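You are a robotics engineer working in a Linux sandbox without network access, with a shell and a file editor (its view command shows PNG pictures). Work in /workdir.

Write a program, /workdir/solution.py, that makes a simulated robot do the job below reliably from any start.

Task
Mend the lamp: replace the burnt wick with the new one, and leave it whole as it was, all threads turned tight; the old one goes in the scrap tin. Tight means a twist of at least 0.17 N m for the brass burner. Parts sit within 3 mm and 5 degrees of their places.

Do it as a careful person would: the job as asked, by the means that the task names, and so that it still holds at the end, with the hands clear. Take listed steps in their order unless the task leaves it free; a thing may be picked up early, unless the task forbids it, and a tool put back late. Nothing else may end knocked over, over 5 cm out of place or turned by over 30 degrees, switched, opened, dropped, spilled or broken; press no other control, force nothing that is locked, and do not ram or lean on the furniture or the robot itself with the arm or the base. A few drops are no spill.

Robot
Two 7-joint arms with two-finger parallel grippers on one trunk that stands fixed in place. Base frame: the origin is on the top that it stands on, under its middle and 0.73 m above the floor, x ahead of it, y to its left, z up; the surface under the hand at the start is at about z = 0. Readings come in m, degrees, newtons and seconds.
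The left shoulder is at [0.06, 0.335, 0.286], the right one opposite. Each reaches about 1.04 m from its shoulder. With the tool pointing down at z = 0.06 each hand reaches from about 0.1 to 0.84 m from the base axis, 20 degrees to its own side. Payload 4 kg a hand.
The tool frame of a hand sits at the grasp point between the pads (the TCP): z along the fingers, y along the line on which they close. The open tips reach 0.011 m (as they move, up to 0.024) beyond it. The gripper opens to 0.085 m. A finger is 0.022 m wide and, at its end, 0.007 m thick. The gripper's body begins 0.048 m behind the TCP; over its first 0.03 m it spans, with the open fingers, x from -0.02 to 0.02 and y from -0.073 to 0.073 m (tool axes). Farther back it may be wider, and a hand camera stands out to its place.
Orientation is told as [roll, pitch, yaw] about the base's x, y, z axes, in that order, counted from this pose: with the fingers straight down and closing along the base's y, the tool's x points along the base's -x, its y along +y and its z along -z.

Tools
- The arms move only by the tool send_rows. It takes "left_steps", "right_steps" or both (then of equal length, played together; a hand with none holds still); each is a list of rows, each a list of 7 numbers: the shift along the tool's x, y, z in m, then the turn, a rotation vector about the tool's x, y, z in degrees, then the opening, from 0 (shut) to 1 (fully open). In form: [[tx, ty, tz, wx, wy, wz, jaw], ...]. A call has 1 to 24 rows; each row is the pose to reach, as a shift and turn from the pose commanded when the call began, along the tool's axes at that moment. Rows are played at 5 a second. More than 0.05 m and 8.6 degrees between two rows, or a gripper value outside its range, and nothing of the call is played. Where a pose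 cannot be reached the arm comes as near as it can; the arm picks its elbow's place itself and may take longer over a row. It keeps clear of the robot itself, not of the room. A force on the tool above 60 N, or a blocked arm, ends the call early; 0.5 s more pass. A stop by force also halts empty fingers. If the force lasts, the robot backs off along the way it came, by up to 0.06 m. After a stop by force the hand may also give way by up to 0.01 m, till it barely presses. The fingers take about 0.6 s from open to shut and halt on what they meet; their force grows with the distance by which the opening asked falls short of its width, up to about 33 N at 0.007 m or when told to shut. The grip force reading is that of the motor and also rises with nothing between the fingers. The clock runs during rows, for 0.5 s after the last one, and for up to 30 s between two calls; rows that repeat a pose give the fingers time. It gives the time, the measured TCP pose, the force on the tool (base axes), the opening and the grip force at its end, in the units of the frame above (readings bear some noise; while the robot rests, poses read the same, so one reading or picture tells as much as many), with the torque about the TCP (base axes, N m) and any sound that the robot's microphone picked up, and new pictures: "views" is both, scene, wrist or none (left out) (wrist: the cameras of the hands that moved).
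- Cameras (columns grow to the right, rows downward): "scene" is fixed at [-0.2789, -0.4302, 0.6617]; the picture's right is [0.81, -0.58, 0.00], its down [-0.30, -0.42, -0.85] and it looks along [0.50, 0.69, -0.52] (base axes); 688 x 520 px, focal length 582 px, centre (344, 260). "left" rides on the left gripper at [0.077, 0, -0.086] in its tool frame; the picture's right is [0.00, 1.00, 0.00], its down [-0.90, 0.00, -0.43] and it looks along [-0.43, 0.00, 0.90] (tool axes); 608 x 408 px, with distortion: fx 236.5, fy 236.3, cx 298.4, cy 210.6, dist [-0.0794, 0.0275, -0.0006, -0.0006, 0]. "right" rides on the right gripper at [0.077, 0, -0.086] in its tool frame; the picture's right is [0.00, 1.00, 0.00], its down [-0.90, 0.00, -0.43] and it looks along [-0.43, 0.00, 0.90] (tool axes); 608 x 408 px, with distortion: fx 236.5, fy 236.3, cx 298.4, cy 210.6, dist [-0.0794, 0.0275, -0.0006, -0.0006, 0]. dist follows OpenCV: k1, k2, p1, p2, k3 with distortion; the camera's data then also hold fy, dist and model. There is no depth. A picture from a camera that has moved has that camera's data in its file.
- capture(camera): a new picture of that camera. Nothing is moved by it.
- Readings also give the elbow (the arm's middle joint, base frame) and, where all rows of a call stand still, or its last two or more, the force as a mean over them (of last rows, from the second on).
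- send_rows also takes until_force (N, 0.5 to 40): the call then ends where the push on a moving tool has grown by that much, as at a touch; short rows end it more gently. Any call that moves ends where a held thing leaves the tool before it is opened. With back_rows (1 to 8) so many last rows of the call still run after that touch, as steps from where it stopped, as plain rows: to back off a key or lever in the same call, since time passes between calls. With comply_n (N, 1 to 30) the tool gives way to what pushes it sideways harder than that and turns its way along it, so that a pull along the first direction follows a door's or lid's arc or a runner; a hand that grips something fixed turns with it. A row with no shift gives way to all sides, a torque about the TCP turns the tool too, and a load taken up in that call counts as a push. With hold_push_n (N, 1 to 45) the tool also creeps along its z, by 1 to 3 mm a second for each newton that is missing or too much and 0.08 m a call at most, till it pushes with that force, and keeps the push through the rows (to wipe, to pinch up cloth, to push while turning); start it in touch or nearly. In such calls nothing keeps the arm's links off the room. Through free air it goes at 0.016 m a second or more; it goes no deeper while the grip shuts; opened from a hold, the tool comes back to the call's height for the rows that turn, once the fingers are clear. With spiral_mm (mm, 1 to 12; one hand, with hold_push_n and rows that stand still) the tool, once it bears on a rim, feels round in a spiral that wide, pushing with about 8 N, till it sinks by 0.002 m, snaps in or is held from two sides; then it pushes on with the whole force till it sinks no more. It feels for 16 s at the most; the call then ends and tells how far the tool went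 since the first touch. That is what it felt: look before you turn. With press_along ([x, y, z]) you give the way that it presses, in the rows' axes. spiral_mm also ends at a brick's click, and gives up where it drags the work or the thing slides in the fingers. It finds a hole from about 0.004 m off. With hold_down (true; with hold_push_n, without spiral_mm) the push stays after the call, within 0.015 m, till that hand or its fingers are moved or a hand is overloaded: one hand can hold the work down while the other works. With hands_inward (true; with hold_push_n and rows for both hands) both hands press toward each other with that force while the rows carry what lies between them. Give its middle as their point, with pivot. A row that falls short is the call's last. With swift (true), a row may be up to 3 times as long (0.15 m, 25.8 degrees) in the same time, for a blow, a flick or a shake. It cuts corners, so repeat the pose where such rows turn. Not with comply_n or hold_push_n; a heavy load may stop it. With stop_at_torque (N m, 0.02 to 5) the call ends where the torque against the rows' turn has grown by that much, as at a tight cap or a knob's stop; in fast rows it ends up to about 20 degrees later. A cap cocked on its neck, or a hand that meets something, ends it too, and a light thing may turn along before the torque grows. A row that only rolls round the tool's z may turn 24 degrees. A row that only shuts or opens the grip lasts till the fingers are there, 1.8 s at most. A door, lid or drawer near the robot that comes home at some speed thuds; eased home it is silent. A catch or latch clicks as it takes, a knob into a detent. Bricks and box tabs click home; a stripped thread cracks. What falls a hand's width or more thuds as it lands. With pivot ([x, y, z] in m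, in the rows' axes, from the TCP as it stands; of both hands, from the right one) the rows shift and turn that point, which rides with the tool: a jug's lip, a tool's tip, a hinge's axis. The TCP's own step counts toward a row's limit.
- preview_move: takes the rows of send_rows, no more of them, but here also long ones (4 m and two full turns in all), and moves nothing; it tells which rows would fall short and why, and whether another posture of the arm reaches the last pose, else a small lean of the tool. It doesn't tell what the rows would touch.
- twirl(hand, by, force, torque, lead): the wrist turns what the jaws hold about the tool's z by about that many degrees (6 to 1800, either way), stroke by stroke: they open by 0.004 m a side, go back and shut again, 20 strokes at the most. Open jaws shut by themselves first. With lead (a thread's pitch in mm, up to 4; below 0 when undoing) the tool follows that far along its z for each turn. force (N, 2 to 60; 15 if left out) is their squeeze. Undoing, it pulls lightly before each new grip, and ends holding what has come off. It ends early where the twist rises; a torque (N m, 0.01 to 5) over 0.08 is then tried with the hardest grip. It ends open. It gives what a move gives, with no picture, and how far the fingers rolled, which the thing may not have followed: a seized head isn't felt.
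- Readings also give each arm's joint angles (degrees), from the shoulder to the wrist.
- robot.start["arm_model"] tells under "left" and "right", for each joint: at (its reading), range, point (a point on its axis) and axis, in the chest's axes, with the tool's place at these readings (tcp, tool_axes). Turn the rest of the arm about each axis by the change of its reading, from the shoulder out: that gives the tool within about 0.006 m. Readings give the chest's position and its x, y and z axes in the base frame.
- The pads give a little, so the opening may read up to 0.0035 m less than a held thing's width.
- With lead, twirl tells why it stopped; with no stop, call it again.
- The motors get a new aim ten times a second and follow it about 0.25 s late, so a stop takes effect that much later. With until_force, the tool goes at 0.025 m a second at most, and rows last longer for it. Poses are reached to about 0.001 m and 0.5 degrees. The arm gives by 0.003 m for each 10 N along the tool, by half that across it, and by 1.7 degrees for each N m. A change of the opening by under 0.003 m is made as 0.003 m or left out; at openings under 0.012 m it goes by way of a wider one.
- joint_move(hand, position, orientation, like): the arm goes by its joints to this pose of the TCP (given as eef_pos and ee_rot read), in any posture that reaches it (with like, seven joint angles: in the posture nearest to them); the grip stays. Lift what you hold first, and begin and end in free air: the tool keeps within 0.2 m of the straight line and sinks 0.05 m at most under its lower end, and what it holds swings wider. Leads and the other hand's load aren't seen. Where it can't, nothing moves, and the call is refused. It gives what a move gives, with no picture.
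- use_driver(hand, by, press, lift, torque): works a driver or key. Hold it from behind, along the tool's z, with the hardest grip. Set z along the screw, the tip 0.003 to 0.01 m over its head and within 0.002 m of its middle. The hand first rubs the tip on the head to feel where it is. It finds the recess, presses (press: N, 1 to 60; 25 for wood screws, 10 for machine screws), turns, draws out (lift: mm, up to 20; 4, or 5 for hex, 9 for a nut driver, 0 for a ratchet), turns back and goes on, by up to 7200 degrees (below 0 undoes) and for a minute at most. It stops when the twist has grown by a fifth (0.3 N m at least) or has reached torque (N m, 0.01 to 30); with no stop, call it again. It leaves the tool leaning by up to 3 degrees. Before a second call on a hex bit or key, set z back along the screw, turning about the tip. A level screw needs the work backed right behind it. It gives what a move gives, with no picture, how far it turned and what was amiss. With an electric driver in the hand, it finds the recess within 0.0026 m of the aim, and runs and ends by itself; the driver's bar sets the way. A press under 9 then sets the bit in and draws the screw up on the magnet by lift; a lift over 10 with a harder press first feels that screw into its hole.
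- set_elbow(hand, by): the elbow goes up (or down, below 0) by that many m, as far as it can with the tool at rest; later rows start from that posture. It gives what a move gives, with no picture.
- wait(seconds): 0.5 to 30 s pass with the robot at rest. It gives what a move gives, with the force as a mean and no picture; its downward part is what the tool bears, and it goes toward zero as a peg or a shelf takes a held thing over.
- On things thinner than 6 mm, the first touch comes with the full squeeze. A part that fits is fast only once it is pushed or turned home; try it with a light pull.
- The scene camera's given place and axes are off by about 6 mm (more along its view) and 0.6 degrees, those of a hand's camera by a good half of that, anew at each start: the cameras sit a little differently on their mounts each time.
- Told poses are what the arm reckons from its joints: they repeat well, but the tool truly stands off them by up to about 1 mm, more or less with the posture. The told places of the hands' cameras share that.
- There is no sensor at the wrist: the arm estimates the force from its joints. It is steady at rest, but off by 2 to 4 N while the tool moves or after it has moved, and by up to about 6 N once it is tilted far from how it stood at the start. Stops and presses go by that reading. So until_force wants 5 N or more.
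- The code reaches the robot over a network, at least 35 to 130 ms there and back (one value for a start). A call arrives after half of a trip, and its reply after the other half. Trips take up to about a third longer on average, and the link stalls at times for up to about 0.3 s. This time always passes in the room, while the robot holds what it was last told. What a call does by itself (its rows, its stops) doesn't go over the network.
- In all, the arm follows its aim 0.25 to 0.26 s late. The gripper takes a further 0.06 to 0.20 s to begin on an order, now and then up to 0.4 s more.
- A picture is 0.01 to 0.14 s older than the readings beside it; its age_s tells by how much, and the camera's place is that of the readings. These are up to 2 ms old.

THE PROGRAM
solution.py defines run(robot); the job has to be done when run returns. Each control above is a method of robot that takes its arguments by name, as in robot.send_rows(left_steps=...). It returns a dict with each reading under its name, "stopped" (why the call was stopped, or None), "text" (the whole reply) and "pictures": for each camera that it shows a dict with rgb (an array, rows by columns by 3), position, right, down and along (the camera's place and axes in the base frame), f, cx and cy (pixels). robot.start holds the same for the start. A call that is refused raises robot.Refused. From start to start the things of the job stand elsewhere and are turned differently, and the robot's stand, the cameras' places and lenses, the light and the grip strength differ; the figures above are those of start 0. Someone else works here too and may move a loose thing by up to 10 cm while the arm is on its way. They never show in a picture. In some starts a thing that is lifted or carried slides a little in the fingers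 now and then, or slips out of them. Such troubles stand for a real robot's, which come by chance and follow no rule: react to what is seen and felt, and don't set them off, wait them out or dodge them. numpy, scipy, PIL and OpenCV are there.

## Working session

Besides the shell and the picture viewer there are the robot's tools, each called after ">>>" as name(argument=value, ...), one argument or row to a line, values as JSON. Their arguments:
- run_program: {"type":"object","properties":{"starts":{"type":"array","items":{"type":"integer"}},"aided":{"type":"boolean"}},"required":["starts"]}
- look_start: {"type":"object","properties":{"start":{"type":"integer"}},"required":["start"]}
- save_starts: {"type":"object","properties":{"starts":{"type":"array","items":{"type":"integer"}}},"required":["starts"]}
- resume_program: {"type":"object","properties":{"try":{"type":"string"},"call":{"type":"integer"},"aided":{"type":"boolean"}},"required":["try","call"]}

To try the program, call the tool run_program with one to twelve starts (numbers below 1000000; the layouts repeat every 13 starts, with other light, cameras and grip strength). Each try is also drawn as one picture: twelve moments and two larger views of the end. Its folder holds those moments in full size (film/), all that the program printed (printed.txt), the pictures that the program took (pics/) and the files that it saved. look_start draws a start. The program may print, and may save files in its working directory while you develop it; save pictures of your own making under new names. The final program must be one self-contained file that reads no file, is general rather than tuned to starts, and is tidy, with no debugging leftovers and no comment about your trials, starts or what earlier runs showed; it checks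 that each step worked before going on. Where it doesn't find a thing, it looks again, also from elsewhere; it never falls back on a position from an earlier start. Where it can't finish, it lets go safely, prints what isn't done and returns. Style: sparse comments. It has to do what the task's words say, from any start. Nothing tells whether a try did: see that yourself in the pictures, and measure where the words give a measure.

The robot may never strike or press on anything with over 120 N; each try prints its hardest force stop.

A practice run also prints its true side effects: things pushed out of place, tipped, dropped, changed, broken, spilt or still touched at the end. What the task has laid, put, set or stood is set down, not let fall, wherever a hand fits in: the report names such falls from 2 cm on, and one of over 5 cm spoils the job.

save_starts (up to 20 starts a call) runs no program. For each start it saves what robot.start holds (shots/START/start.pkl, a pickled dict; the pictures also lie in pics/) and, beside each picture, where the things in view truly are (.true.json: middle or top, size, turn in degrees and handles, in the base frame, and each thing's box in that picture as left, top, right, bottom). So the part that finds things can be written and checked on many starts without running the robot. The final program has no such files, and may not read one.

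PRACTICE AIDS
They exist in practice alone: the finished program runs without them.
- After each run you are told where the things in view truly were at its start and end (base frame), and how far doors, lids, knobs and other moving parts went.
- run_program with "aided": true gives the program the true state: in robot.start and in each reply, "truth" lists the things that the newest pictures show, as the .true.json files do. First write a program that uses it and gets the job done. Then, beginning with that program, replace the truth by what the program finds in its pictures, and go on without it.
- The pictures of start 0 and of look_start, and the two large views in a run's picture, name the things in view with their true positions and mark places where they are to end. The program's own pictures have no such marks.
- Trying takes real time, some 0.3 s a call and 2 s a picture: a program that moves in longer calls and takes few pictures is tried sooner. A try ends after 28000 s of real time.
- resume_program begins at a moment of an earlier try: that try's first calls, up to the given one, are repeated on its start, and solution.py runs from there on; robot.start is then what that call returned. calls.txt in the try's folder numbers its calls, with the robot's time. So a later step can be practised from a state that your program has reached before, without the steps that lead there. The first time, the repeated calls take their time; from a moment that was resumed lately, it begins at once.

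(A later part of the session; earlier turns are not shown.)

```bash
cd /workdir && cat build.py && wc -l src/*.py && cat src/a_head.py src/b_shapes.py
```

```text
import glob,sys
src=''.join(open(f).read() for f in sorted(glob.glob('/workdir/src/*.py')))
src=src.rstrip()+'\n'
open('/workdir/dev/sol.py','w').write(src)
if len(sys.argv)>1:
    extra=''.join('\n\n'+open(f).read() for f in sys.argv[1:] if f!='final')
    open('/workdir/solution.py','w').write(src+extra)
   61 src/a_head.py
  104 src/b_shapes.py
  223 src/c_view.py
  124 src/d_find.py
  205 src/e_plan.py
  123 src/f_hands.py
  118 src/g_scene.py
  465 src/h_job.py
 1423 total
"""Mend the oil lamp: chimney and burner off, wicks swapped, burner and chimney on."""
from dataclasses import dataclass, replace
from functools import cached_property

import cv2
import numpy as np
from scipy import ndimage
from scipy.linalg import block_diag
from scipy.spatial.transform import Rotation

X, Y, Z = np.eye(3)
DOWN = np.diag([-1.0, 1.0, -1.0])
FULL_GAP = 0.085


class Trouble(Exception):
    """A step did not work; the job looks again and carries on from what it finds."""


class GiveUp(Exception):
    """The job cannot be finished."""


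def unit(v):
    return v / np.maximum(np.linalg.norm(v, axis=-1, keepdims=True), 1e-12)


def turn(vectors):
    return Rotation.from_rotvec(np.reshape(vectors, (-1, 3))).as_matrix().reshape(*np.shape(vectors), 3)


def upright_tool(yaw):
    return turn(np.multiply.outer(yaw, Z)) @ DOWN


def at_height(points, z):
    return points * (X + Y) + np.multiply.outer(z, Z)


def apart(a, b):
    """The distance as seen from above."""
    return np.linalg.norm((a - b)[..., :2], axis=-1)


def rotation_between(a, b):
    """Rotation vectors, in the base frame, that take the axes a to the axes b."""
    product = b @ np.swapaxes(a, -1, -2)
    return Rotation.from_matrix(product.reshape(-1, 3, 3)).as_rotvec().reshape(*product.shape[:-2], 3)


def righting(axis):
    """The least rotation that stands this axis up."""
    return turn(unit(np.cross(axis, Z)) * np.arccos(np.clip(axis[2], -1, 1)))


def frame_along(axis):
    """Columns: two directions across the axis, then the axis."""
    first = unit(np.cross(Y if abs(axis[1]) < 0.9 else X, axis))
    return np.column_stack([first, np.cross(axis, first), axis])


# ---------------------------------------------------------------- the things

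@dataclass(frozen=True, eq=False)
class Shape:
    """A solid of revolution, in m from its foot.

    spots: (colour, height, aside, above), places in its picture, mirrored about the axis.
    edges: (kind, measures, shade), where the shade falls off outward across the edge.
    solids: (bottom, top, radius) of cylinders that hide what lies behind them.
    seat, meets: the height of its foot on the lamp, and where the close fit begins.
    hold, lying_hold, width: where the fingers take it, and their gap then.
    """
    name: str
    height: float
    radius: float
    spots: tuple
    edges: tuple = ()
    solids: tuple = ()
    seat: float = 0.0
    meets: float = 0.0
    hold: float = 0.0
    lying_hold: float = 0.0
    width: float = 0.0


@dataclass(frozen=True)
class Body:
    shape: Shape
    foot: np.ndarray
    axis: np.ndarray

    def point(self, height):
        return self.foot + height * self.axis

    @property
    def middle(self):
        return self.point(self.shape.height / 2)

    @property
    def top(self):
        return self.point(self.shape.height)

    @property
    def stands(self):
        return self.axis[2] > 0.7


def wick(name, cloth, tip, edges):
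    spots = ((tip, 0.046, 0.0095, 0), (tip, 0.04, 0.005, 0), (cloth, 0.026, 0.006, -0.003),
             ("brass", 0.004, 0.004, -0.008), ("brass", 0.003, 0.009, -0.005), ("table", 0.012, 0.021, 0),
             ("table", 0.038, 0.02, 0), ("table", 0, 0.008, -0.021), ("table", 0.046, 0.008, 0.019))
    return Shape(name, 0.046, 0.014, spots, (*edges, ("rim", (0.0024, 0.0141), "brass")), ((0.0, 0.0455, 0.011),),
                 seat=0.120, meets=0.162, hold=0.036, lying_hold=0.03, width=0.0225)


NEW_WICK = wick("new wick", "pale", "pale", (
    ("rim", (0.046, 0.01146), "light"), ("rim", (0.046, 0.0082), "dark"),
    ("side", (0.015, 0.044, 0.0115, 0.0115), "grey"), ("rim", (0.0139, 0.0115), "blue")))
OLD_WICK = wick("old wick", "thing", "dark", (
    ("rim", (0.046, 0.0115), "dark"), ("rim", (0.0466, 0.00835), "dark"),
    ("side", (0.035, 0.045, 0.0114, 0.0114), "dark"), ("rim", (0.0332, 0.0115), "dark")))
BURNER = Shape(
    "burner", 0.046, 0.0255,
    spots=(("brass", 0.018, 0.019, 0), ("brass", 0.014, 0.008, -0.014), ("brass", 0.032, 0.009, 0),
           ("brass", 0.046, 0.0125, 0), ("table", 0.018, 0.035, 0), ("table", 0, 0.015, -0.031),
           ("table", 0.046, 0.018, 0.026)),
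    edges=(("rim", (0.046, 0.0144), "brass"), ("rim", (0.0463, 0.01195), "dark"), ("rim", (0.0105, 0.0253), "shadow"),
           ("rim", (0.0184, 0.0255), "light"), ("rim", (0.0264, 0.025), "any")),
    solids=((0.0, 0.012, 0.0195), (0.012, 0.026, 0.024), (0.026, 0.0455, 0.0137)),
    seat=0.112, meets=0.137, hold=0.026, lying_hold=0.02, width=0.0507)
CHIMNEY = Shape(
    "chimney", 0.150, 0.0215,
    spots=(*(("glass", height, 0.009, 0) for height in (0.005, 0.04, 0.075, 0.11, 0.145)),
           *(("clear", height, 0.03, 0) for height in (0.01, 0.075, 0.14)),
           ("clear", 0, 0.008, -0.03), ("clear", 0.15, 0.008, 0.026)),
    edges=(("rim", (0.150, 0.0178), "warm"), ("rim", (0.150, 0.0159), "cool"), ("rim", (0.001, 0.0214), "warm"),
           ("side", (0.07, 0.145, 0.0176, 0.0176), "warm"), ("side", (0.002, 0.025, 0.0211, 0.0212), "warm")),
    seat=0.128, meets=0.139, hold=0.127, lying_hold=0.115, width=0.0353)
LAMP = Shape(
    "lamp", 0.162, 0.064,
    spots=(("red", 0.069, 0.047, 0), ("red", 0.069, 0.036, -0.025), ("red", 0.069, 0.012, -0.038),
           ("red", 0.069, 0.043, 0.015), ("brass", 0.112, 0.016, -0.006), ("table", 0.069, 0.066, 0.015),
           ("table", 0.069, 0.05, 0.045), ("table", 0, 0.073, -0.02), ("table", 0, 0.035, -0.068)),
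    edges=(("rim", (0.003, 0.064), "shadow"), ("ball", (0.0688, 0.0549, 0.0293), "red"),
           ("rim", (0.1014, 0.022), "light"), ("rim", (0.162, 0.0065), "light")),
    solids=((0.060, 0.078, 0.0535), (0.050, 0.088, 0.044), (0.088, 0.1115, 0.018), (0.112, 0.160, 0.007)))
TIN = Shape("tin", 0.026, 0.072, spots=(("pale", 0.013, 0.02, 0.02), ("pale", 0.013, 0.02, -0.02), ("table", 0, 0.09, 0)))
MENDED = [NEW_WICK, BURNER, CHIMNEY]
THREAD_LEAD, THREAD_RISE, TIN_FLOOR = 1.5, 0.003, 0.004


def stacked(parts):
    """The lamp with these parts on it, and the edges that can be trusted then."""
    edges, solids = list(LAMP.edges), list(LAMP.solids)
    for part in parts:
        solids += [(bottom + part.seat, min(top + part.seat, 0.161), radius) for bottom, top, radius in part.solids]
        if part is not BURNER and (part is CHIMNEY or CHIMNEY not in parts):
            for kind, measures, shade in part.edges:
                heights = 2 if kind == "side" else 1
                if measures[0] > 0.01:
                    edges.append((kind, (*np.add(measures[:heights], part.seat), *measures[heights:]), shade))
    return replace(LAMP, edges=tuple(edges), solids=tuple(solids))
```

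```bash
cd /workdir && cat src/c_view.py src/d_find.py
```

```text
# ---------------------------------------------------------------- pictures

SHADES = {"light": (0.33, 0.34, 0.33), "dark": (-0.33, -0.34, -0.33), "red": (0.8, -0.8, 0.0),
          "brass": (0.4, 0.4, -0.8), "blue": (0.0, 0.0, 1.0), "warm": (1.0, 0.0, 0.0), "cool": (-1.0, 0.0, 0.0),
          "grey": (0.8, 0.0, -0.8), "shadow": (0.0, 0.0, -1.0)}


def sample(image, uv):
    flat = uv.reshape(-1, 2).astype(np.float32)
    count = len(flat)
    flat = np.resize(flat, (count // 1024 + 1, 1024, 2))
    values = cv2.remap(image, flat, None, cv2.INTER_LINEAR, borderMode=cv2.BORDER_REPLICATE)
    return values.reshape(-1, *image.shape[2:])[:count].reshape(uv.shape[:-1] + image.shape[2:])


def ramp(values, zero, one):
    return np.clip((values - zero) / (one - zero), 0, 1)


def tip_reach(gap):
    return 0.011 + 0.013 * (1.0 - min(gap / FULL_GAP, 1.0) ** 2.5)


class Mount:
    """How a hand's camera sits off its told place (shift, turn), and how well that is known."""
    SPREAD = np.array([0.003] * 3 + [0.006] * 3)

    def __init__(self):
        self.offset, self.certainty, self.checks = np.zeros(6), np.eye(6), 0


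class View:
    """A picture of a hand's camera."""

    def __init__(self, picture, tool_position, tool_axes, gap, mount):
        self.image = cv2.GaussianBlur(picture["rgb"].astype(np.float32), (0, 0), 0.6)
        self.told_centre = np.array(picture["position"], float)
        self.told_axes = np.array([picture["right"], picture["down"], picture["along"]], float).T
        self.focal = np.array([picture["f"], picture.get("fy", picture["f"])])
        self.middle = np.array([picture["cx"], picture["cy"]])
        self.dist = np.array(picture.get("dist", np.zeros(5)), float)
        self.tool_position, self.tool_axes, self.mount = tool_position, tool_axes, mount
        self.open = self._beside_fingers(gap)

    @cached_property
    def colours(self):
        """How well each pixel goes with each kind of surface, judged against the table's blue."""
        red, green, blue = np.moveaxis(np.log(self.image + 6), -1, 0)
        bright = (red + green + blue) / 3
        plain = (blue - red > 0.15) & (blue > green) & (self.open > 0)
        tint = np.median((blue - red)[plain]) if plain.any() else 0.4
        bright -= np.median(bright[plain] if plain.any() else bright)
        cool = (blue - red) / tint
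        around = cv2.medianBlur(np.clip(cool * 100, 0, 255).astype(np.uint8), 61) / np.float32(100)
        table = ramp(cool, 0.35, 0.6) * ramp(bright, -1.1, -0.7)
        glass = ramp(around - cool, 0.06, 0.18) * ramp(cool, -0.1, 0.15)
        return {"table": table, "thing": 1 - table, "glass": glass, "clear": table * (1 - glass),
                "red": ramp(red - green, 0.25, 0.5) * ramp(blue - green, -0.15, -0.03),
                "brass": ramp(green - blue, 0.2, 0.4) * ramp(red - green, -0.05, 0.05) * ramp(red + blue - 2 * green, 0.25, 0.1),
                "floor": ramp(red - green, 0.22, 0.35) * ramp(green - blue, 0.05, 0.12) * ramp(red + blue - 2 * green, 0.05, 0.15),
                "pale": ramp(cool, 0.55, 0.3) * ramp(cool, -1.1, -0.7) * ramp(bright, -1.0, -0.6),
                "dark": ramp(bright, -0.4, -0.8) * ramp(np.abs(cool), 0.8, 0.5)}

    @property
    def centre(self):
        return self.told_centre + self.told_axes @ self.mount.offset[:3]

    def project(self, points):
        local = (points - self.centre) @ (self.told_axes @ turn(self.mount.offset[3:]))
        depth = np.maximum(local[..., 2], 1e-3)
        x, y = np.clip(local[..., 0] / depth, -3, 3), np.clip(local[..., 1] / depth, -3, 3)
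        k1, k2, p1, p2, k3 = self.dist
        rr = x * x + y * y
        scale = 1 + rr * (k1 + rr * (k2 + rr * k3))
        bent = np.stack([x * scale + 2 * p1 * x * y + p2 * (rr + 2 * x * x),
                         y * scale + 2 * p2 * x * y + p1 * (rr + 2 * y * y)], -1)
        return bent * self.focal + self.middle

    def shows(self, uv):
        return sample(self.open, uv) > 0.5

    def _beside_fingers(self, gap):
        mask = np.ones(self.image.shape[:2], np.float32)
        mask[:3], mask[round(0.88 * len(mask)):], mask[:, :3], mask[:, -3:] = 0, 0, 0, 0
        half, tip = gap / 2, tip_reach(gap)
        pad = [(0.011, y, z) for y in (half, half + 0.008) for z in (tip - 0.001, tip - 0.038)]
        pad.append((0.007, half + 0.018, tip - 0.02))
        links = [(0.015, half + 0.002, tip - 0.041), (0.014, half + 0.034, tip - 0.038), (0.014, 0.074, -0.07),
                 (0.02, 0.008, -0.08), (0.02, 0.04, -0.085)]
        for part in (pad, links):
            for side in (1, -1):
                corners = np.array([(s * x, side * y, z) for x, y, z in part for s in (1, -1)])
                uv = self.project(self.tool_position + corners @ self.tool_axes.T)
                cv2.fillConvexPoly(mask, cv2.convexHull(np.clip(uv, -3000, 3000).astype(np.int32)), 0.0)
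        return cv2.erode(mask, np.ones((3, 3), np.uint8))


def edge_points(kind, measures, eye):
    """Points of one edge as seen from the eye, with their tangents and outward directions (body frame)."""
    angle = np.arange(48) * np.pi / 24
    ring = np.stack([np.cos(angle), np.sin(angle), 0 * angle], -1)
    if kind == "rim":
        return ring * measures[1] + measures[0] * Z, np.cross(Z, ring), ring
    if kind == "ball":
        middle, scale = measures[0] * Z, np.array([measures[1], measures[1], measures[2]])
        sight = (eye - middle) / scale
        across = ring @ frame_along(unit(sight)).T
        inverse = 1 / (sight @ sight)
        points = middle + scale * (sight * inverse + np.sqrt(1 - inverse) * across)
        return points, scale * np.cross(unit(sight), across), scale * across
    z0, z1, r0, r1 = measures
    slope = (r1 - r0) / (z1 - z0)
    facing = (r0 + slope * (eye[2] - z0)) / max(np.hypot(eye[0], eye[1]), 1e-6)
    angle = np.arctan2(eye[1], eye[0]) + np.arccos(np.clip(facing, -1, 1)) * np.repeat([1, -1], 12)
    ring = np.stack([np.cos(angle), np.sin(angle), 0 * angle], -1)
    z = np.tile(np.linspace(z0, z1, 12), 2)[:, None]
    points = ring * (r0 + slope * (z - z0)) + z * Z
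    keep = np.full(24, abs(facing) < 0.9)
    return points[keep], (Z + slope * ring)[keep], ring[keep]


def hidden(points, eye, bodies):
    result = np.zeros(points.shape[:-1], bool)
    for body in bodies:
        frame = frame_along(body.axis)
        start = (points - body.foot) @ frame
        way = (eye - points) @ frame
        rise = np.where(np.abs(way[..., 2]) < 1e-9, 1e-9, way[..., 2])
        nearest = -np.sum(start[..., :2] * way[..., :2], -1) / (np.sum(way[..., :2] ** 2, -1) + 1e-12)
        for bottom, top, radius in body.shape.solids:
            a, b = (bottom - start[..., 2]) / rise, (top - start[..., 2]) / rise
            low, high = np.maximum(np.minimum(a, b), 0), np.minimum(np.maximum(a, b), 1)
            t = np.minimum(np.maximum(nearest, low), high)
            result |= (low < high) & (np.linalg.norm(start[..., :2] + t[..., None] * way[..., :2], axis=-1) < radius)
    return result


def trace(view, body, edge, others, reach):
    """Looks across one edge of the body. Gives its visible points, picture normals, found places and strengths."""
    kind, measures, shade = edge
    frame = frame_along(body.axis)
    points, tangents, outward = (v @ frame.T for v in edge_points(kind, measures, (view.centre - body.foot) @ frame))
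    points = points + body.foot
    uv = view.project(points)
    normals = unit(view.project(points + 1e-4 * unit(tangents)) - uv)[:, ::-1] * [1, -1]
    normals *= np.sign(np.sum(normals * (view.project(points + 1e-4 * unit(outward)) - uv), -1))[:, None]
    seen = view.shows(uv + 2 * normals) & view.shows(uv - 2 * normals)
    seen &= ~hidden(points + 0.001 * unit(outward), view.centre, [body, *others])
    points, uv, normals = points[seen], uv[seen], normals[seen]
    steps = np.arange(-reach - 1.0, reach + 1.01, 0.5)
    colours = sample(view.image, uv[:, None] + steps[:, None] * normals[:, None])
    drop = colours[:, :-2] - colours[:, 2:]
    drop = np.linalg.norm(drop, axis=-1) / np.sqrt(3) if shade == "any" else drop @ SHADES[shade]
    left, mid, right = drop[:, :-2], drop[:, 1:-1], drop[:, 2:]
    merit = np.where((mid >= left) & (mid > right) & (mid > 0), np.sqrt(np.abs(mid)), 0.0)
    merit = merit * np.exp(-(steps[2:-2] / reach) ** 2)
    rows, best = np.arange(len(uv)), np.argmax(merit, 1)
    a, b, c = left[rows, best], mid[rows, best], right[rows, best]
    offset = steps[2:-2][best] + 0.25 * (a - c) / np.minimum(a - 2 * b + c, -1e-6)
    strength = np.where(merit[rows, best] > 0, b, 0.0)
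    return points, normals, np.sum(uv * normals, -1) + np.where(strength > 0, offset, 0.0), strength


def moved(body, twist):
    """The body shifted by twist[:3] and turned by twist[3:] about its middle."""
    axis = turn(twist[3:]) @ body.axis
    return replace(body, foot=body.middle + twist[:3] - body.shape.height / 2 * axis, axis=axis)


def shift(direction, spread):
    return np.concatenate([direction * spread, np.zeros(3)])


def swing(direction, spread):
    return np.concatenate([np.zeros(3), direction * spread])


SUPPORT = 0.45
ON_TABLE = (shift(X, 0.02), shift(Y, 0.02))
STANDING = (*ON_TABLE, shift(Z, 0.0004), swing(X, 0.005), swing(Y, 0.005))
LYING = (*ON_TABLE, shift(Z, 0.001), swing(X, 0.04), swing(Y, 0.04), swing(Z, 0.2))


def fit(views, body, freedoms=STANDING, others=(), reaches=(8, 8, 6, 4, 3, 2, 2), calibrate=False):
    """Lays the body's edges on the pictures. Gives the body and the share of its edges that were found."""
    basis, mount = np.array(freedoms), views[0].mount
    count, start, offset = len(basis), body, mount.offset
    prior = block_diag(np.eye(count), mount.certainty) if calibrate else np.eye(count)
    state = np.zeros(len(prior))
    for reach in reaches:
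        traces = [[np.concatenate(column) for column in
                   zip(*(trace(view, body, edge, others, reach) for edge in body.shape.edges))] for view in views]
        found, strength = (np.concatenate([t[k] for t in traces]) for k in (2, 3))
        if len(found) < 30:
            mount.offset = offset
            return start, 0.0

        def predict(change):
            twist = change[:count] @ basis
            if calibrate:
                mount.offset = offset + (state + change)[count:] * Mount.SPREAD
            places = [t[0] + twist[:3] + np.cross(twist[3:], t[0] - body.middle) for t in traces]
            return np.concatenate([np.sum(view.project(p) * t[1], -1) for view, p, t in zip(views, places, traces)])

        now = predict(np.zeros(len(state)))
        slopes = np.column_stack([(predict(step) - now) / 1e-3 for step in 1e-3 * np.eye(len(state))])
        change = np.zeros(len(state))
        for scale in (reach / 2, reach / 4, reach / 4):
            error = found - now - slopes @ change
            weight = 0.5 * np.minimum(strength / 10, 1) ** 2 / (1 + (error / scale) ** 2) ** 2
            square = (slopes.T * weight) @ slopes + prior
            change = np.linalg.solve(square, (slopes.T * weight) @ (found - now) - prior @ state)
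        support = np.mean((np.abs(found - predict(change)) < 1.0) & (strength > 2.5))
        state = state + change
        body = moved(start, state[:count] @ basis)
    if calibrate and support > SUPPORT:
        mount.certainty = np.linalg.inv(np.linalg.inv(square)[count:, count:])
        mount.checks += 1
    else:
        mount.offset = offset
    return body, support


# ---------------------------------------------------------------- finding things

AREA = np.array([(-0.3, -0.6, 0.0), (0.66, 0.6, 0.0)])
TIN_SPOTS = [(colour, x * i, y * j) for i in (1, -1) for j in (1, -1) for colour, x, y in (
    ("pale", 0.05, 0.035), ("pale", 0.052, 0.01), ("pale", 0.02, 0.037), ("pale", 0.01, 0.01),
    ("table", 0.073, 0.025), ("table", 0.015, 0.058), ("table", 0.045, 0.058))]


def grid(low, high, step):
    return np.stack(np.meshgrid(*(np.arange(a, b + step / 2, step) for a, b in zip(low, high)), indexing="ij"), -1)


def round_spots(shape, axis):
    """Colours of a shape's spots, and a function that places them for middles and an eye."""
    spots = [(colour, height, side * aside, above) for colour, height, aside, above in shape.spots for side in (1, -1)]
    measures = np.array([spot[1:] for spot in spots]) - (shape.height / 2, 0, 0)

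    def places(middles, eye):
        sight = unit(middles - eye)
        aside = unit(np.cross(sight, axis))
        return middles[:, None] + measures @ np.stack([axis + 0 * aside, aside, np.cross(aside, sight)], 1)

    return [spot[0] for spot in spots], places


def tin_spots(heading):
    offsets = np.array([(x, y, 0) for _, x, y in TIN_SPOTS]) @ turn(heading * Z).T
    return [spot[0] for spot in TIN_SPOTS], lambda middles, eye: middles[:, None] + offsets


def likeness(view, spots, middles):
    """For each middle: how well the picture shows the thing there, and how much bare table it shows instead."""
    colours, places = spots
    uv = view.project(places(middles, view.centre))
    shown = view.shows(uv)
    inner = np.array([colour not in ("table", "clear") for colour in colours])
    match = np.stack([sample(view.colours[colour], uv[:, k]) for k, colour in enumerate(colours)], 1) * shown
    bare = sample(view.colours["clear"], uv[:, inner]) * shown[:, inner]
    return match[:, inner].mean(1) ** 2 * (0.2 + 0.8 * match[:, ~inner].mean(1)), bare.mean(1)


def search(views, options, middles, allowed):
    """For each set of spots the score and place of the best middle, judged by the two pictures that show it best."""
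    scores, doubts = np.zeros((2, len(views), *allowed.shape))
    worth = np.zeros(scores.shape, bool)
    for k, view in enumerate(views):
        uv = view.project(middles)
        doubts[k] = view.shows(uv) * sample(view.colours["clear"], uv)
        worth[k] = view.shows(uv) & (sample(cv2.erode(view.colours["clear"], np.ones((5, 5))), uv) < 0.5)
    worth &= allowed & (ndimage.minimum_filter(doubts * ~worth, (1, 3, 3)).max(0) < 0.9)
    for spots in options:
        for k, view in enumerate(views):
            scores[k][worth[k]], doubts[k][worth[k]] = likeness(view, spots, middles[worth[k]])
        total = np.sort(ndimage.maximum_filter(scores, (1, 3, 3)), 0)[-2:].mean(0) + 0.05 * scores.mean(0)
        total *= allowed * ramp(ndimage.minimum_filter(doubts, (1, 3, 3)).max(0), 0.9, 0.6)
        best = np.unravel_index(np.argmax(total), total.shape)
        yield total[best], middles[best]


class Ground:
    """What the pictures show of the table top and of the space above it."""
    CORNER, FAR, CELL = np.array([-0.4, -0.7, 0.0]), np.array([0.75, 0.7, 0.36]), 0.01

    def __init__(self):
        self.points = grid(self.CORNER, self.FAR, self.CELL)
        self.empty, self.covered = np.zeros((2, *self.points.shape[:3]), bool)
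        self.top = np.zeros(self.points.shape[:2], bool)
        self.room, self.margin = np.ones(self.empty.shape), np.zeros(self.top.shape)

    def add(self, view):
        uv = view.project(self.points)
        shown = view.shows(uv)
        table = shown & (sample(view.colours["table"], uv) > 0.6)
        self.top |= table[..., 0]
        self.empty |= table | shown & (sample(cv2.medianBlur(view.colours["floor"], 5), uv) > 0.5)
        self.covered |= shown

    def settle(self, posts):
        """Works out the distances to all that is neither one of these posts nor the robot."""
        full = self.covered & (self.points[..., 2] < 0.29)
        for x, y, radius, height in posts:
            distance = apart(self.points[:, :, 0], np.array([x, y, 0]))
            self.empty |= (distance < radius + 0.03)[..., None] & (self.points[..., 2] < height + 0.06)
            self.top |= distance < radius + 0.02
        for rod in (*MAST, *PEDESTALS.values()):
            self.empty |= rod_distance(self.points, rod) < 0.035
        lumps, _ = ndimage.label(ndimage.binary_opening(full & ~self.empty, np.ones((2, 2, 2))))
        full = (lumps > 0) & np.isin(lumps, lumps[..., :3])
        self.room = ndimage.distance_transform_edt(~full) * self.CELL
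        self.margin = ndimage.distance_transform_edt(np.pad(self.top, 1))[1:-1, 1:-1] * self.CELL

    def cells(self, points):
        index = np.rint((points - self.CORNER) / self.CELL).astype(int)
        return tuple(np.moveaxis(np.clip(index, 0, np.array(self.empty.shape) - 1), -1, 0))

    def distance(self, points):
        return self.room[self.cells(points)] + np.maximum(points[..., 2] - self.FAR[2], 0)

    def free_radius(self, points):
        return self.margin[self.cells(points)[:2]]

    def over_table(self, points):
        """Whether table was seen round these places."""
        return ndimage.uniform_filter(self.top.astype(float), 17)[self.cells(points)[:2]] > 0.25


def find(views, ground, shape, avoid, near=None, lying=False):
    """The score and place of the likeliest such thing on the table. avoid: (place, radius) of where it is not."""
    height = shape.radius * 0.95 if lying else shape.height / 2
    low, high = AREA if near is None else (near - 0.14, near + 0.14)
    middles = grid(at_height(low, height), at_height(high, height), min(shape.radius / 4.5, 0.005))[:, :, 0]
    allowed = ground.over_table(middles)
    for place, radius in (*avoid, *((np.array(rod[0]), rod[2]) for rod in (MAST[0], *PEDESTALS.values()))):
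        allowed &= apart(middles, place) > radius
    if shape is TIN:
        options = [(tin_spots(heading), Z) for heading in np.arange(12) * np.pi / 12]
    else:
        axes = turn(np.outer(np.arange(24) * np.pi / 12, Z)) @ X if lying else [Z]
        options = [(round_spots(shape, axis), axis) for axis in axes]
    results = search(views, [spots for spots, _ in options], middles, allowed)
    (score, middle), (_, axis) = max(zip(results, options), key=lambda pair: pair[0][0])
    return score, Body(shape, middle - shape.height / 2 * axis, axis)
```

```bash
cd /workdir && cat src/e_plan.py src/f_hands.py
```

```text
# ---------------------------------------------------------------- arms and routes

SIDES = ("left", "right")
PARKED = np.radians([-8, -15, 0, 65, 0, 105, 0])
TRAVEL, OVER_LAMP, OVER_TABLE, LOOK_BACK = 0.36, 0.187, 0.06, 0.042
MAST = (((0.0, 0.0, 0.0), (0.0, 0.0, 0.02), 0.052), ((0.0, 0.0, 0.04), (0.0, 0.0, 0.08), 0.04),
        *(((-0.1, y, 0.107), (0.053, y, 0.107), 0.012) for y in (-0.02, 0.0, 0.02)),
        ((0.0, 0.0, 0.12), (-0.15, 0.0, 0.75), 0.022), ((-0.14, 0.0, 0.72), (-0.14, 0.0, 0.85), 0.09))
PEDESTALS = {side: ((0.06, y, 0.0), (0.06, y, 0.286), 0.055) for side, y in zip(SIDES, (0.33, -0.33))}
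HAND_BALLS = np.array([(0, 0.052, -0.048, 0.022), (0, -0.052, -0.048, 0.022), (0, 0.048, -0.078, 0.025),
                       (0, -0.048, -0.078, 0.025), (0, 0, -0.085, 0.04), (0, 0, -0.135, 0.046),
                       (0.08, 0, -0.098, 0.026), (0.055, 0.025, -0.165, 0.028), (0.055, -0.025, -0.165, 0.028),
                       (0, 0, -0.19, 0.047), (0, 0, -0.25, 0.047), (0, 0, -0.31, 0.052)])


def rod_distance(points, rod):
    a, b = np.array(rod[0]), np.array(rod[1])
    t = np.clip((points - a) @ (b - a) / ((b - a) @ (b - a)), 0, 1)
    return np.linalg.norm(points - a - t[..., None] * (b - a), axis=-1) - rod[2]


class Kinematics:
    def __init__(self, model, chest, chest_axes):
        self.zero = np.radians(model["at"])
        self.limits = np.radians(model["range"])
        self.points = chest + np.array(model["point"]) @ chest_axes
        self.axes = unit(np.array(model["axis"]) @ chest_axes)
        self.tcp = chest + np.array(model["tcp"]) @ chest_axes
        self.tool = Rotation.from_matrix((np.array(model["tool_axes"]) @ chest_axes).T).as_matrix()

    def chain(self, q):
        rotation = np.broadcast_to(np.eye(3), (len(q), 3, 3))
        offset = np.zeros((len(q), 3))
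        points, axes = [], []
        for j, (point, axis) in enumerate(zip(self.points, self.axes)):
            points.append(rotation @ point + offset)
            axes.append(rotation @ axis)
            angle = (q[:, j] - self.zero[j])[:, None, None]
            cross = np.cross(np.eye(3), axis)
            rotation = rotation @ (np.eye(3) + np.sin(angle) * cross + (1 - np.cos(angle)) * (cross @ cross))
            offset = points[-1] - rotation @ point
        return np.stack(points, 1), np.stack(axes, 1), rotation @ self.tcp + offset, rotation @ self.tool

    def reach(self, q, position, tool, rounds):
        """Least joint motion toward the poses, as the arm itself moves. Gives joints and what is missing."""
        for count in range(rounds + 1):
            points, axes, tcp, now = self.chain(q)
            error = np.concatenate([position - tcp, 0.3 * rotation_between(now, tool)], -1)
            if count == rounds:
                return q, np.linalg.norm(error, axis=-1)
            slopes = np.concatenate([np.cross(axes, tcp[:, None] - points), 0.3 * axes], -1)
            square = np.swapaxes(slopes, 1, 2) @ slopes + 1e-4 * np.eye(6)
            step = (slopes @ np.linalg.solve(square, error[..., None]))[..., 0]
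            step /= np.maximum(np.abs(step).max(-1, keepdims=True) / 0.5, 1)
            q = np.clip(q + step, *self.limits.T)

    def postures(self, position, tool):
        """Joint angles with several elbow places for each pose, and the index of the pose."""
        swivels = np.radians([-90, -60, -30, 0, 30, 60, 90])
        index = np.repeat(np.arange(len(position)), len(swivels))
        position, tool, swivel = position[index], tool[index], np.resize(swivels, len(index))
        q = np.tile(np.radians([0, 20, 0, 80, 0, 80, 0]), (len(index), 1))
        wrist = position - 0.31 * tool[..., 2] - self.points[1]
        q[:, 0] = (np.arctan2(wrist[:, 1], wrist[:, 0]) + 0.6 * swivel) * self.axes[0, 2]
        q[:, 2] = swivel * self.axes[0, 2]
        q[:, 1] += 0.4 * np.abs(swivel)
        _, axes, _, now = self.chain(q)
        q[:, 6] = np.clip(np.arctan2(np.sum(np.cross(now[..., 0], tool[..., 0]) * axes[:, 6], -1),
                                     np.sum(now[..., 0] * tool[..., 0], -1)), -2.8, 2.8)
        q, missing = self.reach(q, position, tool, 25)
        return q[missing < 0.001], index[missing < 0.001]

    def balls(self, q, gap):
        """Spheres that cover the fingers, the hand and the arm, in that order."""
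        points, _, tcp, tool = self.chain(q)
        fingers = [(0, s * (gap / 2 + y), z, r) for s in (1, -1) for y, z, r in ((0.003, 0.008, 0.012), (0.01, -0.015, 0.015))]
        local = np.vstack([fingers, HAND_BALLS])
        centres = [tcp[:, None] + local[:, :3] @ np.swapaxes(tool, 1, 2)]
        for a, b, shares in ((5, 3, (0.25, 0.5, 0.75, 1.0)), (3, 1, (0.2, 0.4, 0.6))):
            centres.append(points[:, [a]] + np.array(shares)[:, None] * (points[:, [b]] - points[:, [a]]))
        return np.concatenate(centres, 1), np.concatenate([local[:, 3], [0.045, 0.045, 0.05, 0.06, 0.05, 0.045, 0.045]]), tcp, tool


@dataclass
class Room:
    """What an arm has to keep clear of: posts (x, y, radius, top), rods (its own pedestal first) and the rest."""
    posts: list
    rods: list
    ground: Ground

    def distance(self, centres, tcp, width=0.0):
        """Posts right under the hand are the ones it works on, and do not count."""
        result = self.ground.distance(centres) - width
        for x, y, radius, top in self.posts:
            out, up = np.hypot(centres[..., 0] - x, centres[..., 1] - y) - radius - width, centres[..., 2] - top
            distance = np.where((out > 0) & (up > 0), np.hypot(out, up), np.maximum(out, up))
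            distance[np.hypot(tcp[:, 0] - x, tcp[:, 1] - y) < 0.012] = 1.0
            result = np.minimum(result, distance)
        return result


def lack(clearance, wanted):
    return np.maximum(1 - clearance / wanted, 0) ** 2


def posture_cost(arm, room, q, gap, load=None):
    """0 for an easy posture with room to spare, 1 and more where it touches or jams.

    The arm keeps near the robot where the cameras have not looked for walls and shelves.
    load: the held part's foot in the tool's frame, and its radius.
    """
    centres, radii, tcp, tool = arm.balls(q, gap)
    table = (centres[:, 4:, 2] - radii[4:]).min(1)
    robot = np.min([(rod_distance(centres, rod) - radii).min(1) for rod in room.rods[1:]], 0)
    robot = np.minimum(robot, (rod_distance(centres, room.rods[0]) - radii)[:, :-7].min(1))
    things = (room.distance(centres, tcp) - radii).min(1)
    if load is not None:
        foot = tcp + (tool @ load[0][..., None])[..., 0]
        things = np.minimum(things, 1.6 * room.distance(foot[:, None], tcp, load[1])[:, 0])
        robot = np.minimum(robot, np.min([rod_distance(foot, rod) for rod in room.rods], 0) - load[1])
    joints = np.minimum(q - arm.limits[:, 0], arm.limits[:, 1] - q).min(1)
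    x, y, z = np.moveaxis(centres, -1, 0)
    ahead = np.where(z + radii > 0.68, 0.44, 0.58)
    unseen = np.min([ahead - x - radii, x - radii + 0.18, 0.52 - np.abs(y) - radii], (0, 2))
    return (1.5 * lack(things, 0.03) + lack(table, 0.02) + lack(robot - 0.005, 0.04) + 0.5 * lack(joints, 0.3)
            + lack(unseen, 0.04) + 3 * np.maximum(0.45 - z[:, -4], 0))


def route_cost(arm, room, q, positions, tools, gap, load=None):
    """Follows routes (candidate, stop, ...) from the joints q. Gives each one's worst cost and last joints."""
    worst = np.zeros(len(q))
    for k in range(1, positions.shape[1]):
        way, rotation = positions[:, k] - positions[:, k - 1], rotation_between(tools[:, k - 1], tools[:, k])
        count = int(max(np.linalg.norm(way, axis=1).max() / 0.05, np.linalg.norm(rotation, axis=1).max() / 0.35)) + 1
        for share in np.arange(1, count + 1) / count:
            q, missing = arm.reach(q, positions[:, k - 1] + share * way, turn(share * rotation) @ tools[:, k - 1], 2)
            worst = np.maximum(worst, posture_cost(arm, room, q, gap, load) + np.maximum(missing - 0.001, 0) * 300)
    return worst, q


def swing_cost(arm, room, start, q):
    """The cost of going by the joints from start to each of q."""
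    shares = np.linspace(0.1, 1.0, 10)[:, None, None]
    between = (start + shares * (q - start)).reshape(-1, 7)
    return posture_cost(arm, room, between, FULL_GAP).reshape(len(shares), -1).max(0)


def pairs(*counts):
    return [index.ravel() for index in np.indices(counts)]


def grips(part, body, pitches):
    """Tool axes and TCP places that hold the part, and what speaks against each."""
    if body.stands:
        yaw, pitch = pairs(24, len(pitches))
        pitch = np.radians(pitches)[pitch]
        tools = righting(body.axis).T @ upright_tool(yaw * np.pi / 12) @ turn(np.outer(pitch, Y))
        return tools, np.tile(body.point(part.hold), (len(tools), 1)), 0.5 * np.abs(pitch)
    leans = np.radians([0, 20, -20] if part is OLD_WICK else [20, 28, 36, 44])
    flip, lean = pairs(2, len(leans))
    lean, along = leans[lean], unit(at_height(body.axis, 0))
    tools = turn(np.outer(lean, np.cross(Z, along))) @ upright_tool(np.arctan2(along[1], along[0]) + flip * np.pi)
    centre = body.point(part.lying_hold)
    low = tip_reach(part.width) * np.cos(lean) + 0.011 * np.abs(np.sin(lean)) + 0.002
    back = np.maximum(low - centre[2], 0) / np.cos(lean)
    return tools, centre - back[:, None] * tools[..., 2], 0.3 * np.abs(lean - leans.mean())


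def approach(body, tcps, tools):
    """The stops on the way down to grips: high above, just clear of the part, and round it."""
    clear = max(body.top[2], body.middle[2] + body.shape.radius) + 0.04
    hover = tcps - tools[..., 2] * ((tcps[:, 2] - clear) / tools[:, 2, 2])[:, None]
    return np.stack([at_height(hover, TRAVEL), hover, tcps], 1)


def carries(body, tcps, tools, ends, from_lamp, to_lamp):
    """Routes that take the held body to one of the bodies in ends.

    Gives for each its grip's index, its end's index, its stops, their tool axes and what speaks against it.
    """
    yaws = np.radians([0, 40, -40, 85, -85, 135, -135])
    detours = np.array([(0, 0), (0.08, 0), (-0.08, 0), (0.17, 0), (-0.17, 0), (0, 1)])
    grip, end, yaw, detour = pairs(len(tcps), len(ends), len(yaws), len(detours))
    start, (aside, high) = tcps[grip], detours[detour].T
    change = turn(np.outer(yaws[yaw], Z)) @ (righting(body.axis) if ends[0].stands else np.eye(3))
    last = np.array([e.middle for e in ends])[end] + (change @ (start - body.middle)[..., None])[..., 0]
    last_tool = change @ tools[grip]
    hang = np.linalg.norm(start - body.foot, axis=1)
    up = np.tile(Z, (len(grip), 1)) if from_lamp else -tools[grip, :, 2]
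    first = start + up * ((hang + (OVER_LAMP if from_lamp else OVER_TABLE) - start[:, 2]) / up[:, 2]).clip(0)[:, None]
    hover = at_height(last, hang + (OVER_LAMP if to_lamp else OVER_TABLE))
    before = hover - to_lamp * LOOK_BACK * unit(at_height(last_tool[..., 0], 0))
    via = (first + before) / 2 + aside[:, None] * unit(np.cross(Z, before - first))
    via[:, 2] += high * (hang + OVER_LAMP - via[:, 2])

    def shoulder(point):
        return point + np.minimum(apart(via, point) / 2, 0.08)[:, None] * unit(at_height(via - point, 0))

    stops = np.stack([start, first, shoulder(first), via, shoulder(before), before, hover, last, at_height(last, TRAVEL)], 1)
    shares = np.array([0, 0, 0.15, 0.5, 0.85, 1, 1, 1, 1])
    axes = turn(shares[:, None] * rotation_between(tools[grip], last_tool)[:, None]) @ tools[grip][:, None]
    length = np.linalg.norm(np.diff(stops[:, 1:6], axis=1), axis=2).sum(1)
    return grip, end, stops, axes, 0.5 * length + 0.03 * np.abs(yaws[yaw]) + 0.05 * high


# ---------------------------------------------------------------- the robot's controls

class Hand:
    """One arm with its gripper and camera. readings is shared between the two."""

    def __init__(self, robot, side, readings):
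        self.robot, self.side, self.readings = robot, side, readings
        self.arm = Kinematics(readings["arm_model"][side], np.array(readings["chest position"]),
                              np.array(readings["chest axes"]))
        self.mount = Mount()
        self.opening = 1.0
        joints, _, (tcp,), (tool,) = self.arm.chain(PARKED[None])
        self.parking = tcp, tool
        self.parked_rods = [(joints[0, 1], joints[0, 3], 0.06), (joints[0, 3], joints[0, 5], 0.055), (joints[0, 5], tcp, 0.075)]

    def read(self, name):
        return np.array(self.readings[f"{self.side}_{name}"], float)

    @property
    def position(self):
        return self.read("eef_pos")

    @property
    def tool(self):
        return Rotation.from_euler("xyz", self.read("ee_rot"), degrees=True).as_matrix() @ DOWN

    @property
    def joints(self):
        return np.radians(self.read("joint angles"))

    @property
    def gap(self):
        return float(self.read("finger_gap"))

    def call(self, control, **arguments):
        """Gives why the call was stopped, or an empty text."""
        reply = getattr(self.robot, control)(**arguments)
        self.readings.update(reply)
        return reply["stopped"] or ""

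    def row(self, position, tool):
        now = self.tool
        steps = np.concatenate([(position - self.position) @ now, np.degrees(rotation_between(now, tool) @ now)])
        return np.append(steps, self.opening)

    def play(self, rows, **options):
        return self.call("send_rows", **{f"{self.side}_steps": np.array(rows).tolist()}, **options)

    def glide(self, position, tool=None, step=0.04, **options):
        """Goes straight to the pose. Gives why it was stopped, or an empty text."""
        tool = self.tool if tool is None else tool
        for _ in range(4):
            row = self.row(position, tool)
            count = int(max(np.linalg.norm(row[:3]) / step, np.linalg.norm(row[3:6]) / 8)) + 1
            stopped = self.play([np.append(row[:6] * k / count, self.opening) for k in range(1, min(count, 24) + 1)], **options)
            if stopped or count <= 24:
                break
        return stopped

    def move(self, position, tool=None, step=0.04):
        stopped = self.glide(position, tool, step)
        if stopped:
            raise Trouble(stopped)
        if np.linalg.norm(self.position - position) > 0.006:
            raise Trouble(f"the {self.side} hand fell short")

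    def ease(self, position, tool, force=None):
        """Comes to the pose in ever shorter moves, each of which takes out the last one's error.

        With a force, it stops at a touch. Gives whether it got there.
        """
        options = {"until_force": force} if force else {}
        way = unit(position - self.position)
        for short in (0.006, 0.002, 0.0, 0.0, 0.0):
            left = position - self.position
            if short == 0 and np.linalg.norm(left) < 0.0003:
                break
            if left @ way > short + 0.001 or short == 0:
                if self.touched(self.glide(position - short * way, tool, 0.005 if force else 0.02, **options)):
                    return False
        return np.linalg.norm(position - self.position) < 0.002

    def press(self, shift, force=6):
        """Goes by this shift, slowly and without steering, till it meets something. Gives whether it did."""
        count = int(np.clip(np.linalg.norm(shift) / 0.0025, 1, 24))
        rows = [[*(shift @ self.tool * k / count), 0, 0, 0, self.opening] for k in range(1, count + 1)]
        return self.touched(self.play(rows, until_force=force))

    @staticmethod
    def touched(stopped):
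        if stopped and "as much as was asked" not in stopped:
            raise Trouble(stopped)
        return bool(stopped)

    def grip(self, gap):
        self.opening = float(np.clip(gap / FULL_GAP, 0, 1))
        self.play([[0, 0, 0, 0, 0, 0, self.opening]])

    def can_follow(self, positions, tools):
        rows = [self.row(position, tool).tolist() for position, tool in zip(positions, tools)]
        try:
            return "fall short" not in self.robot.preview_move(**{f"{self.side}_steps": rows})["text"]
        except self.robot.Refused:
            return False

    def swing_to(self, q, position, tool):
        orientation = Rotation.from_matrix(tool @ DOWN).as_euler("xyz", degrees=True)
        try:
            stopped = self.call("joint_move", hand=self.side, position=position.tolist(),
                                orientation=orientation.tolist(), like=np.degrees(q).tolist())
        except self.robot.Refused:
            return False
        if stopped:
            raise Trouble(stopped)
        return True

    def view(self, picture):
        return View(picture, self.position, self.tool, self.gap, self.mount)

    def look(self):
        return self.view(self.robot.capture(camera=self.side)["pictures"][self.side])
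```

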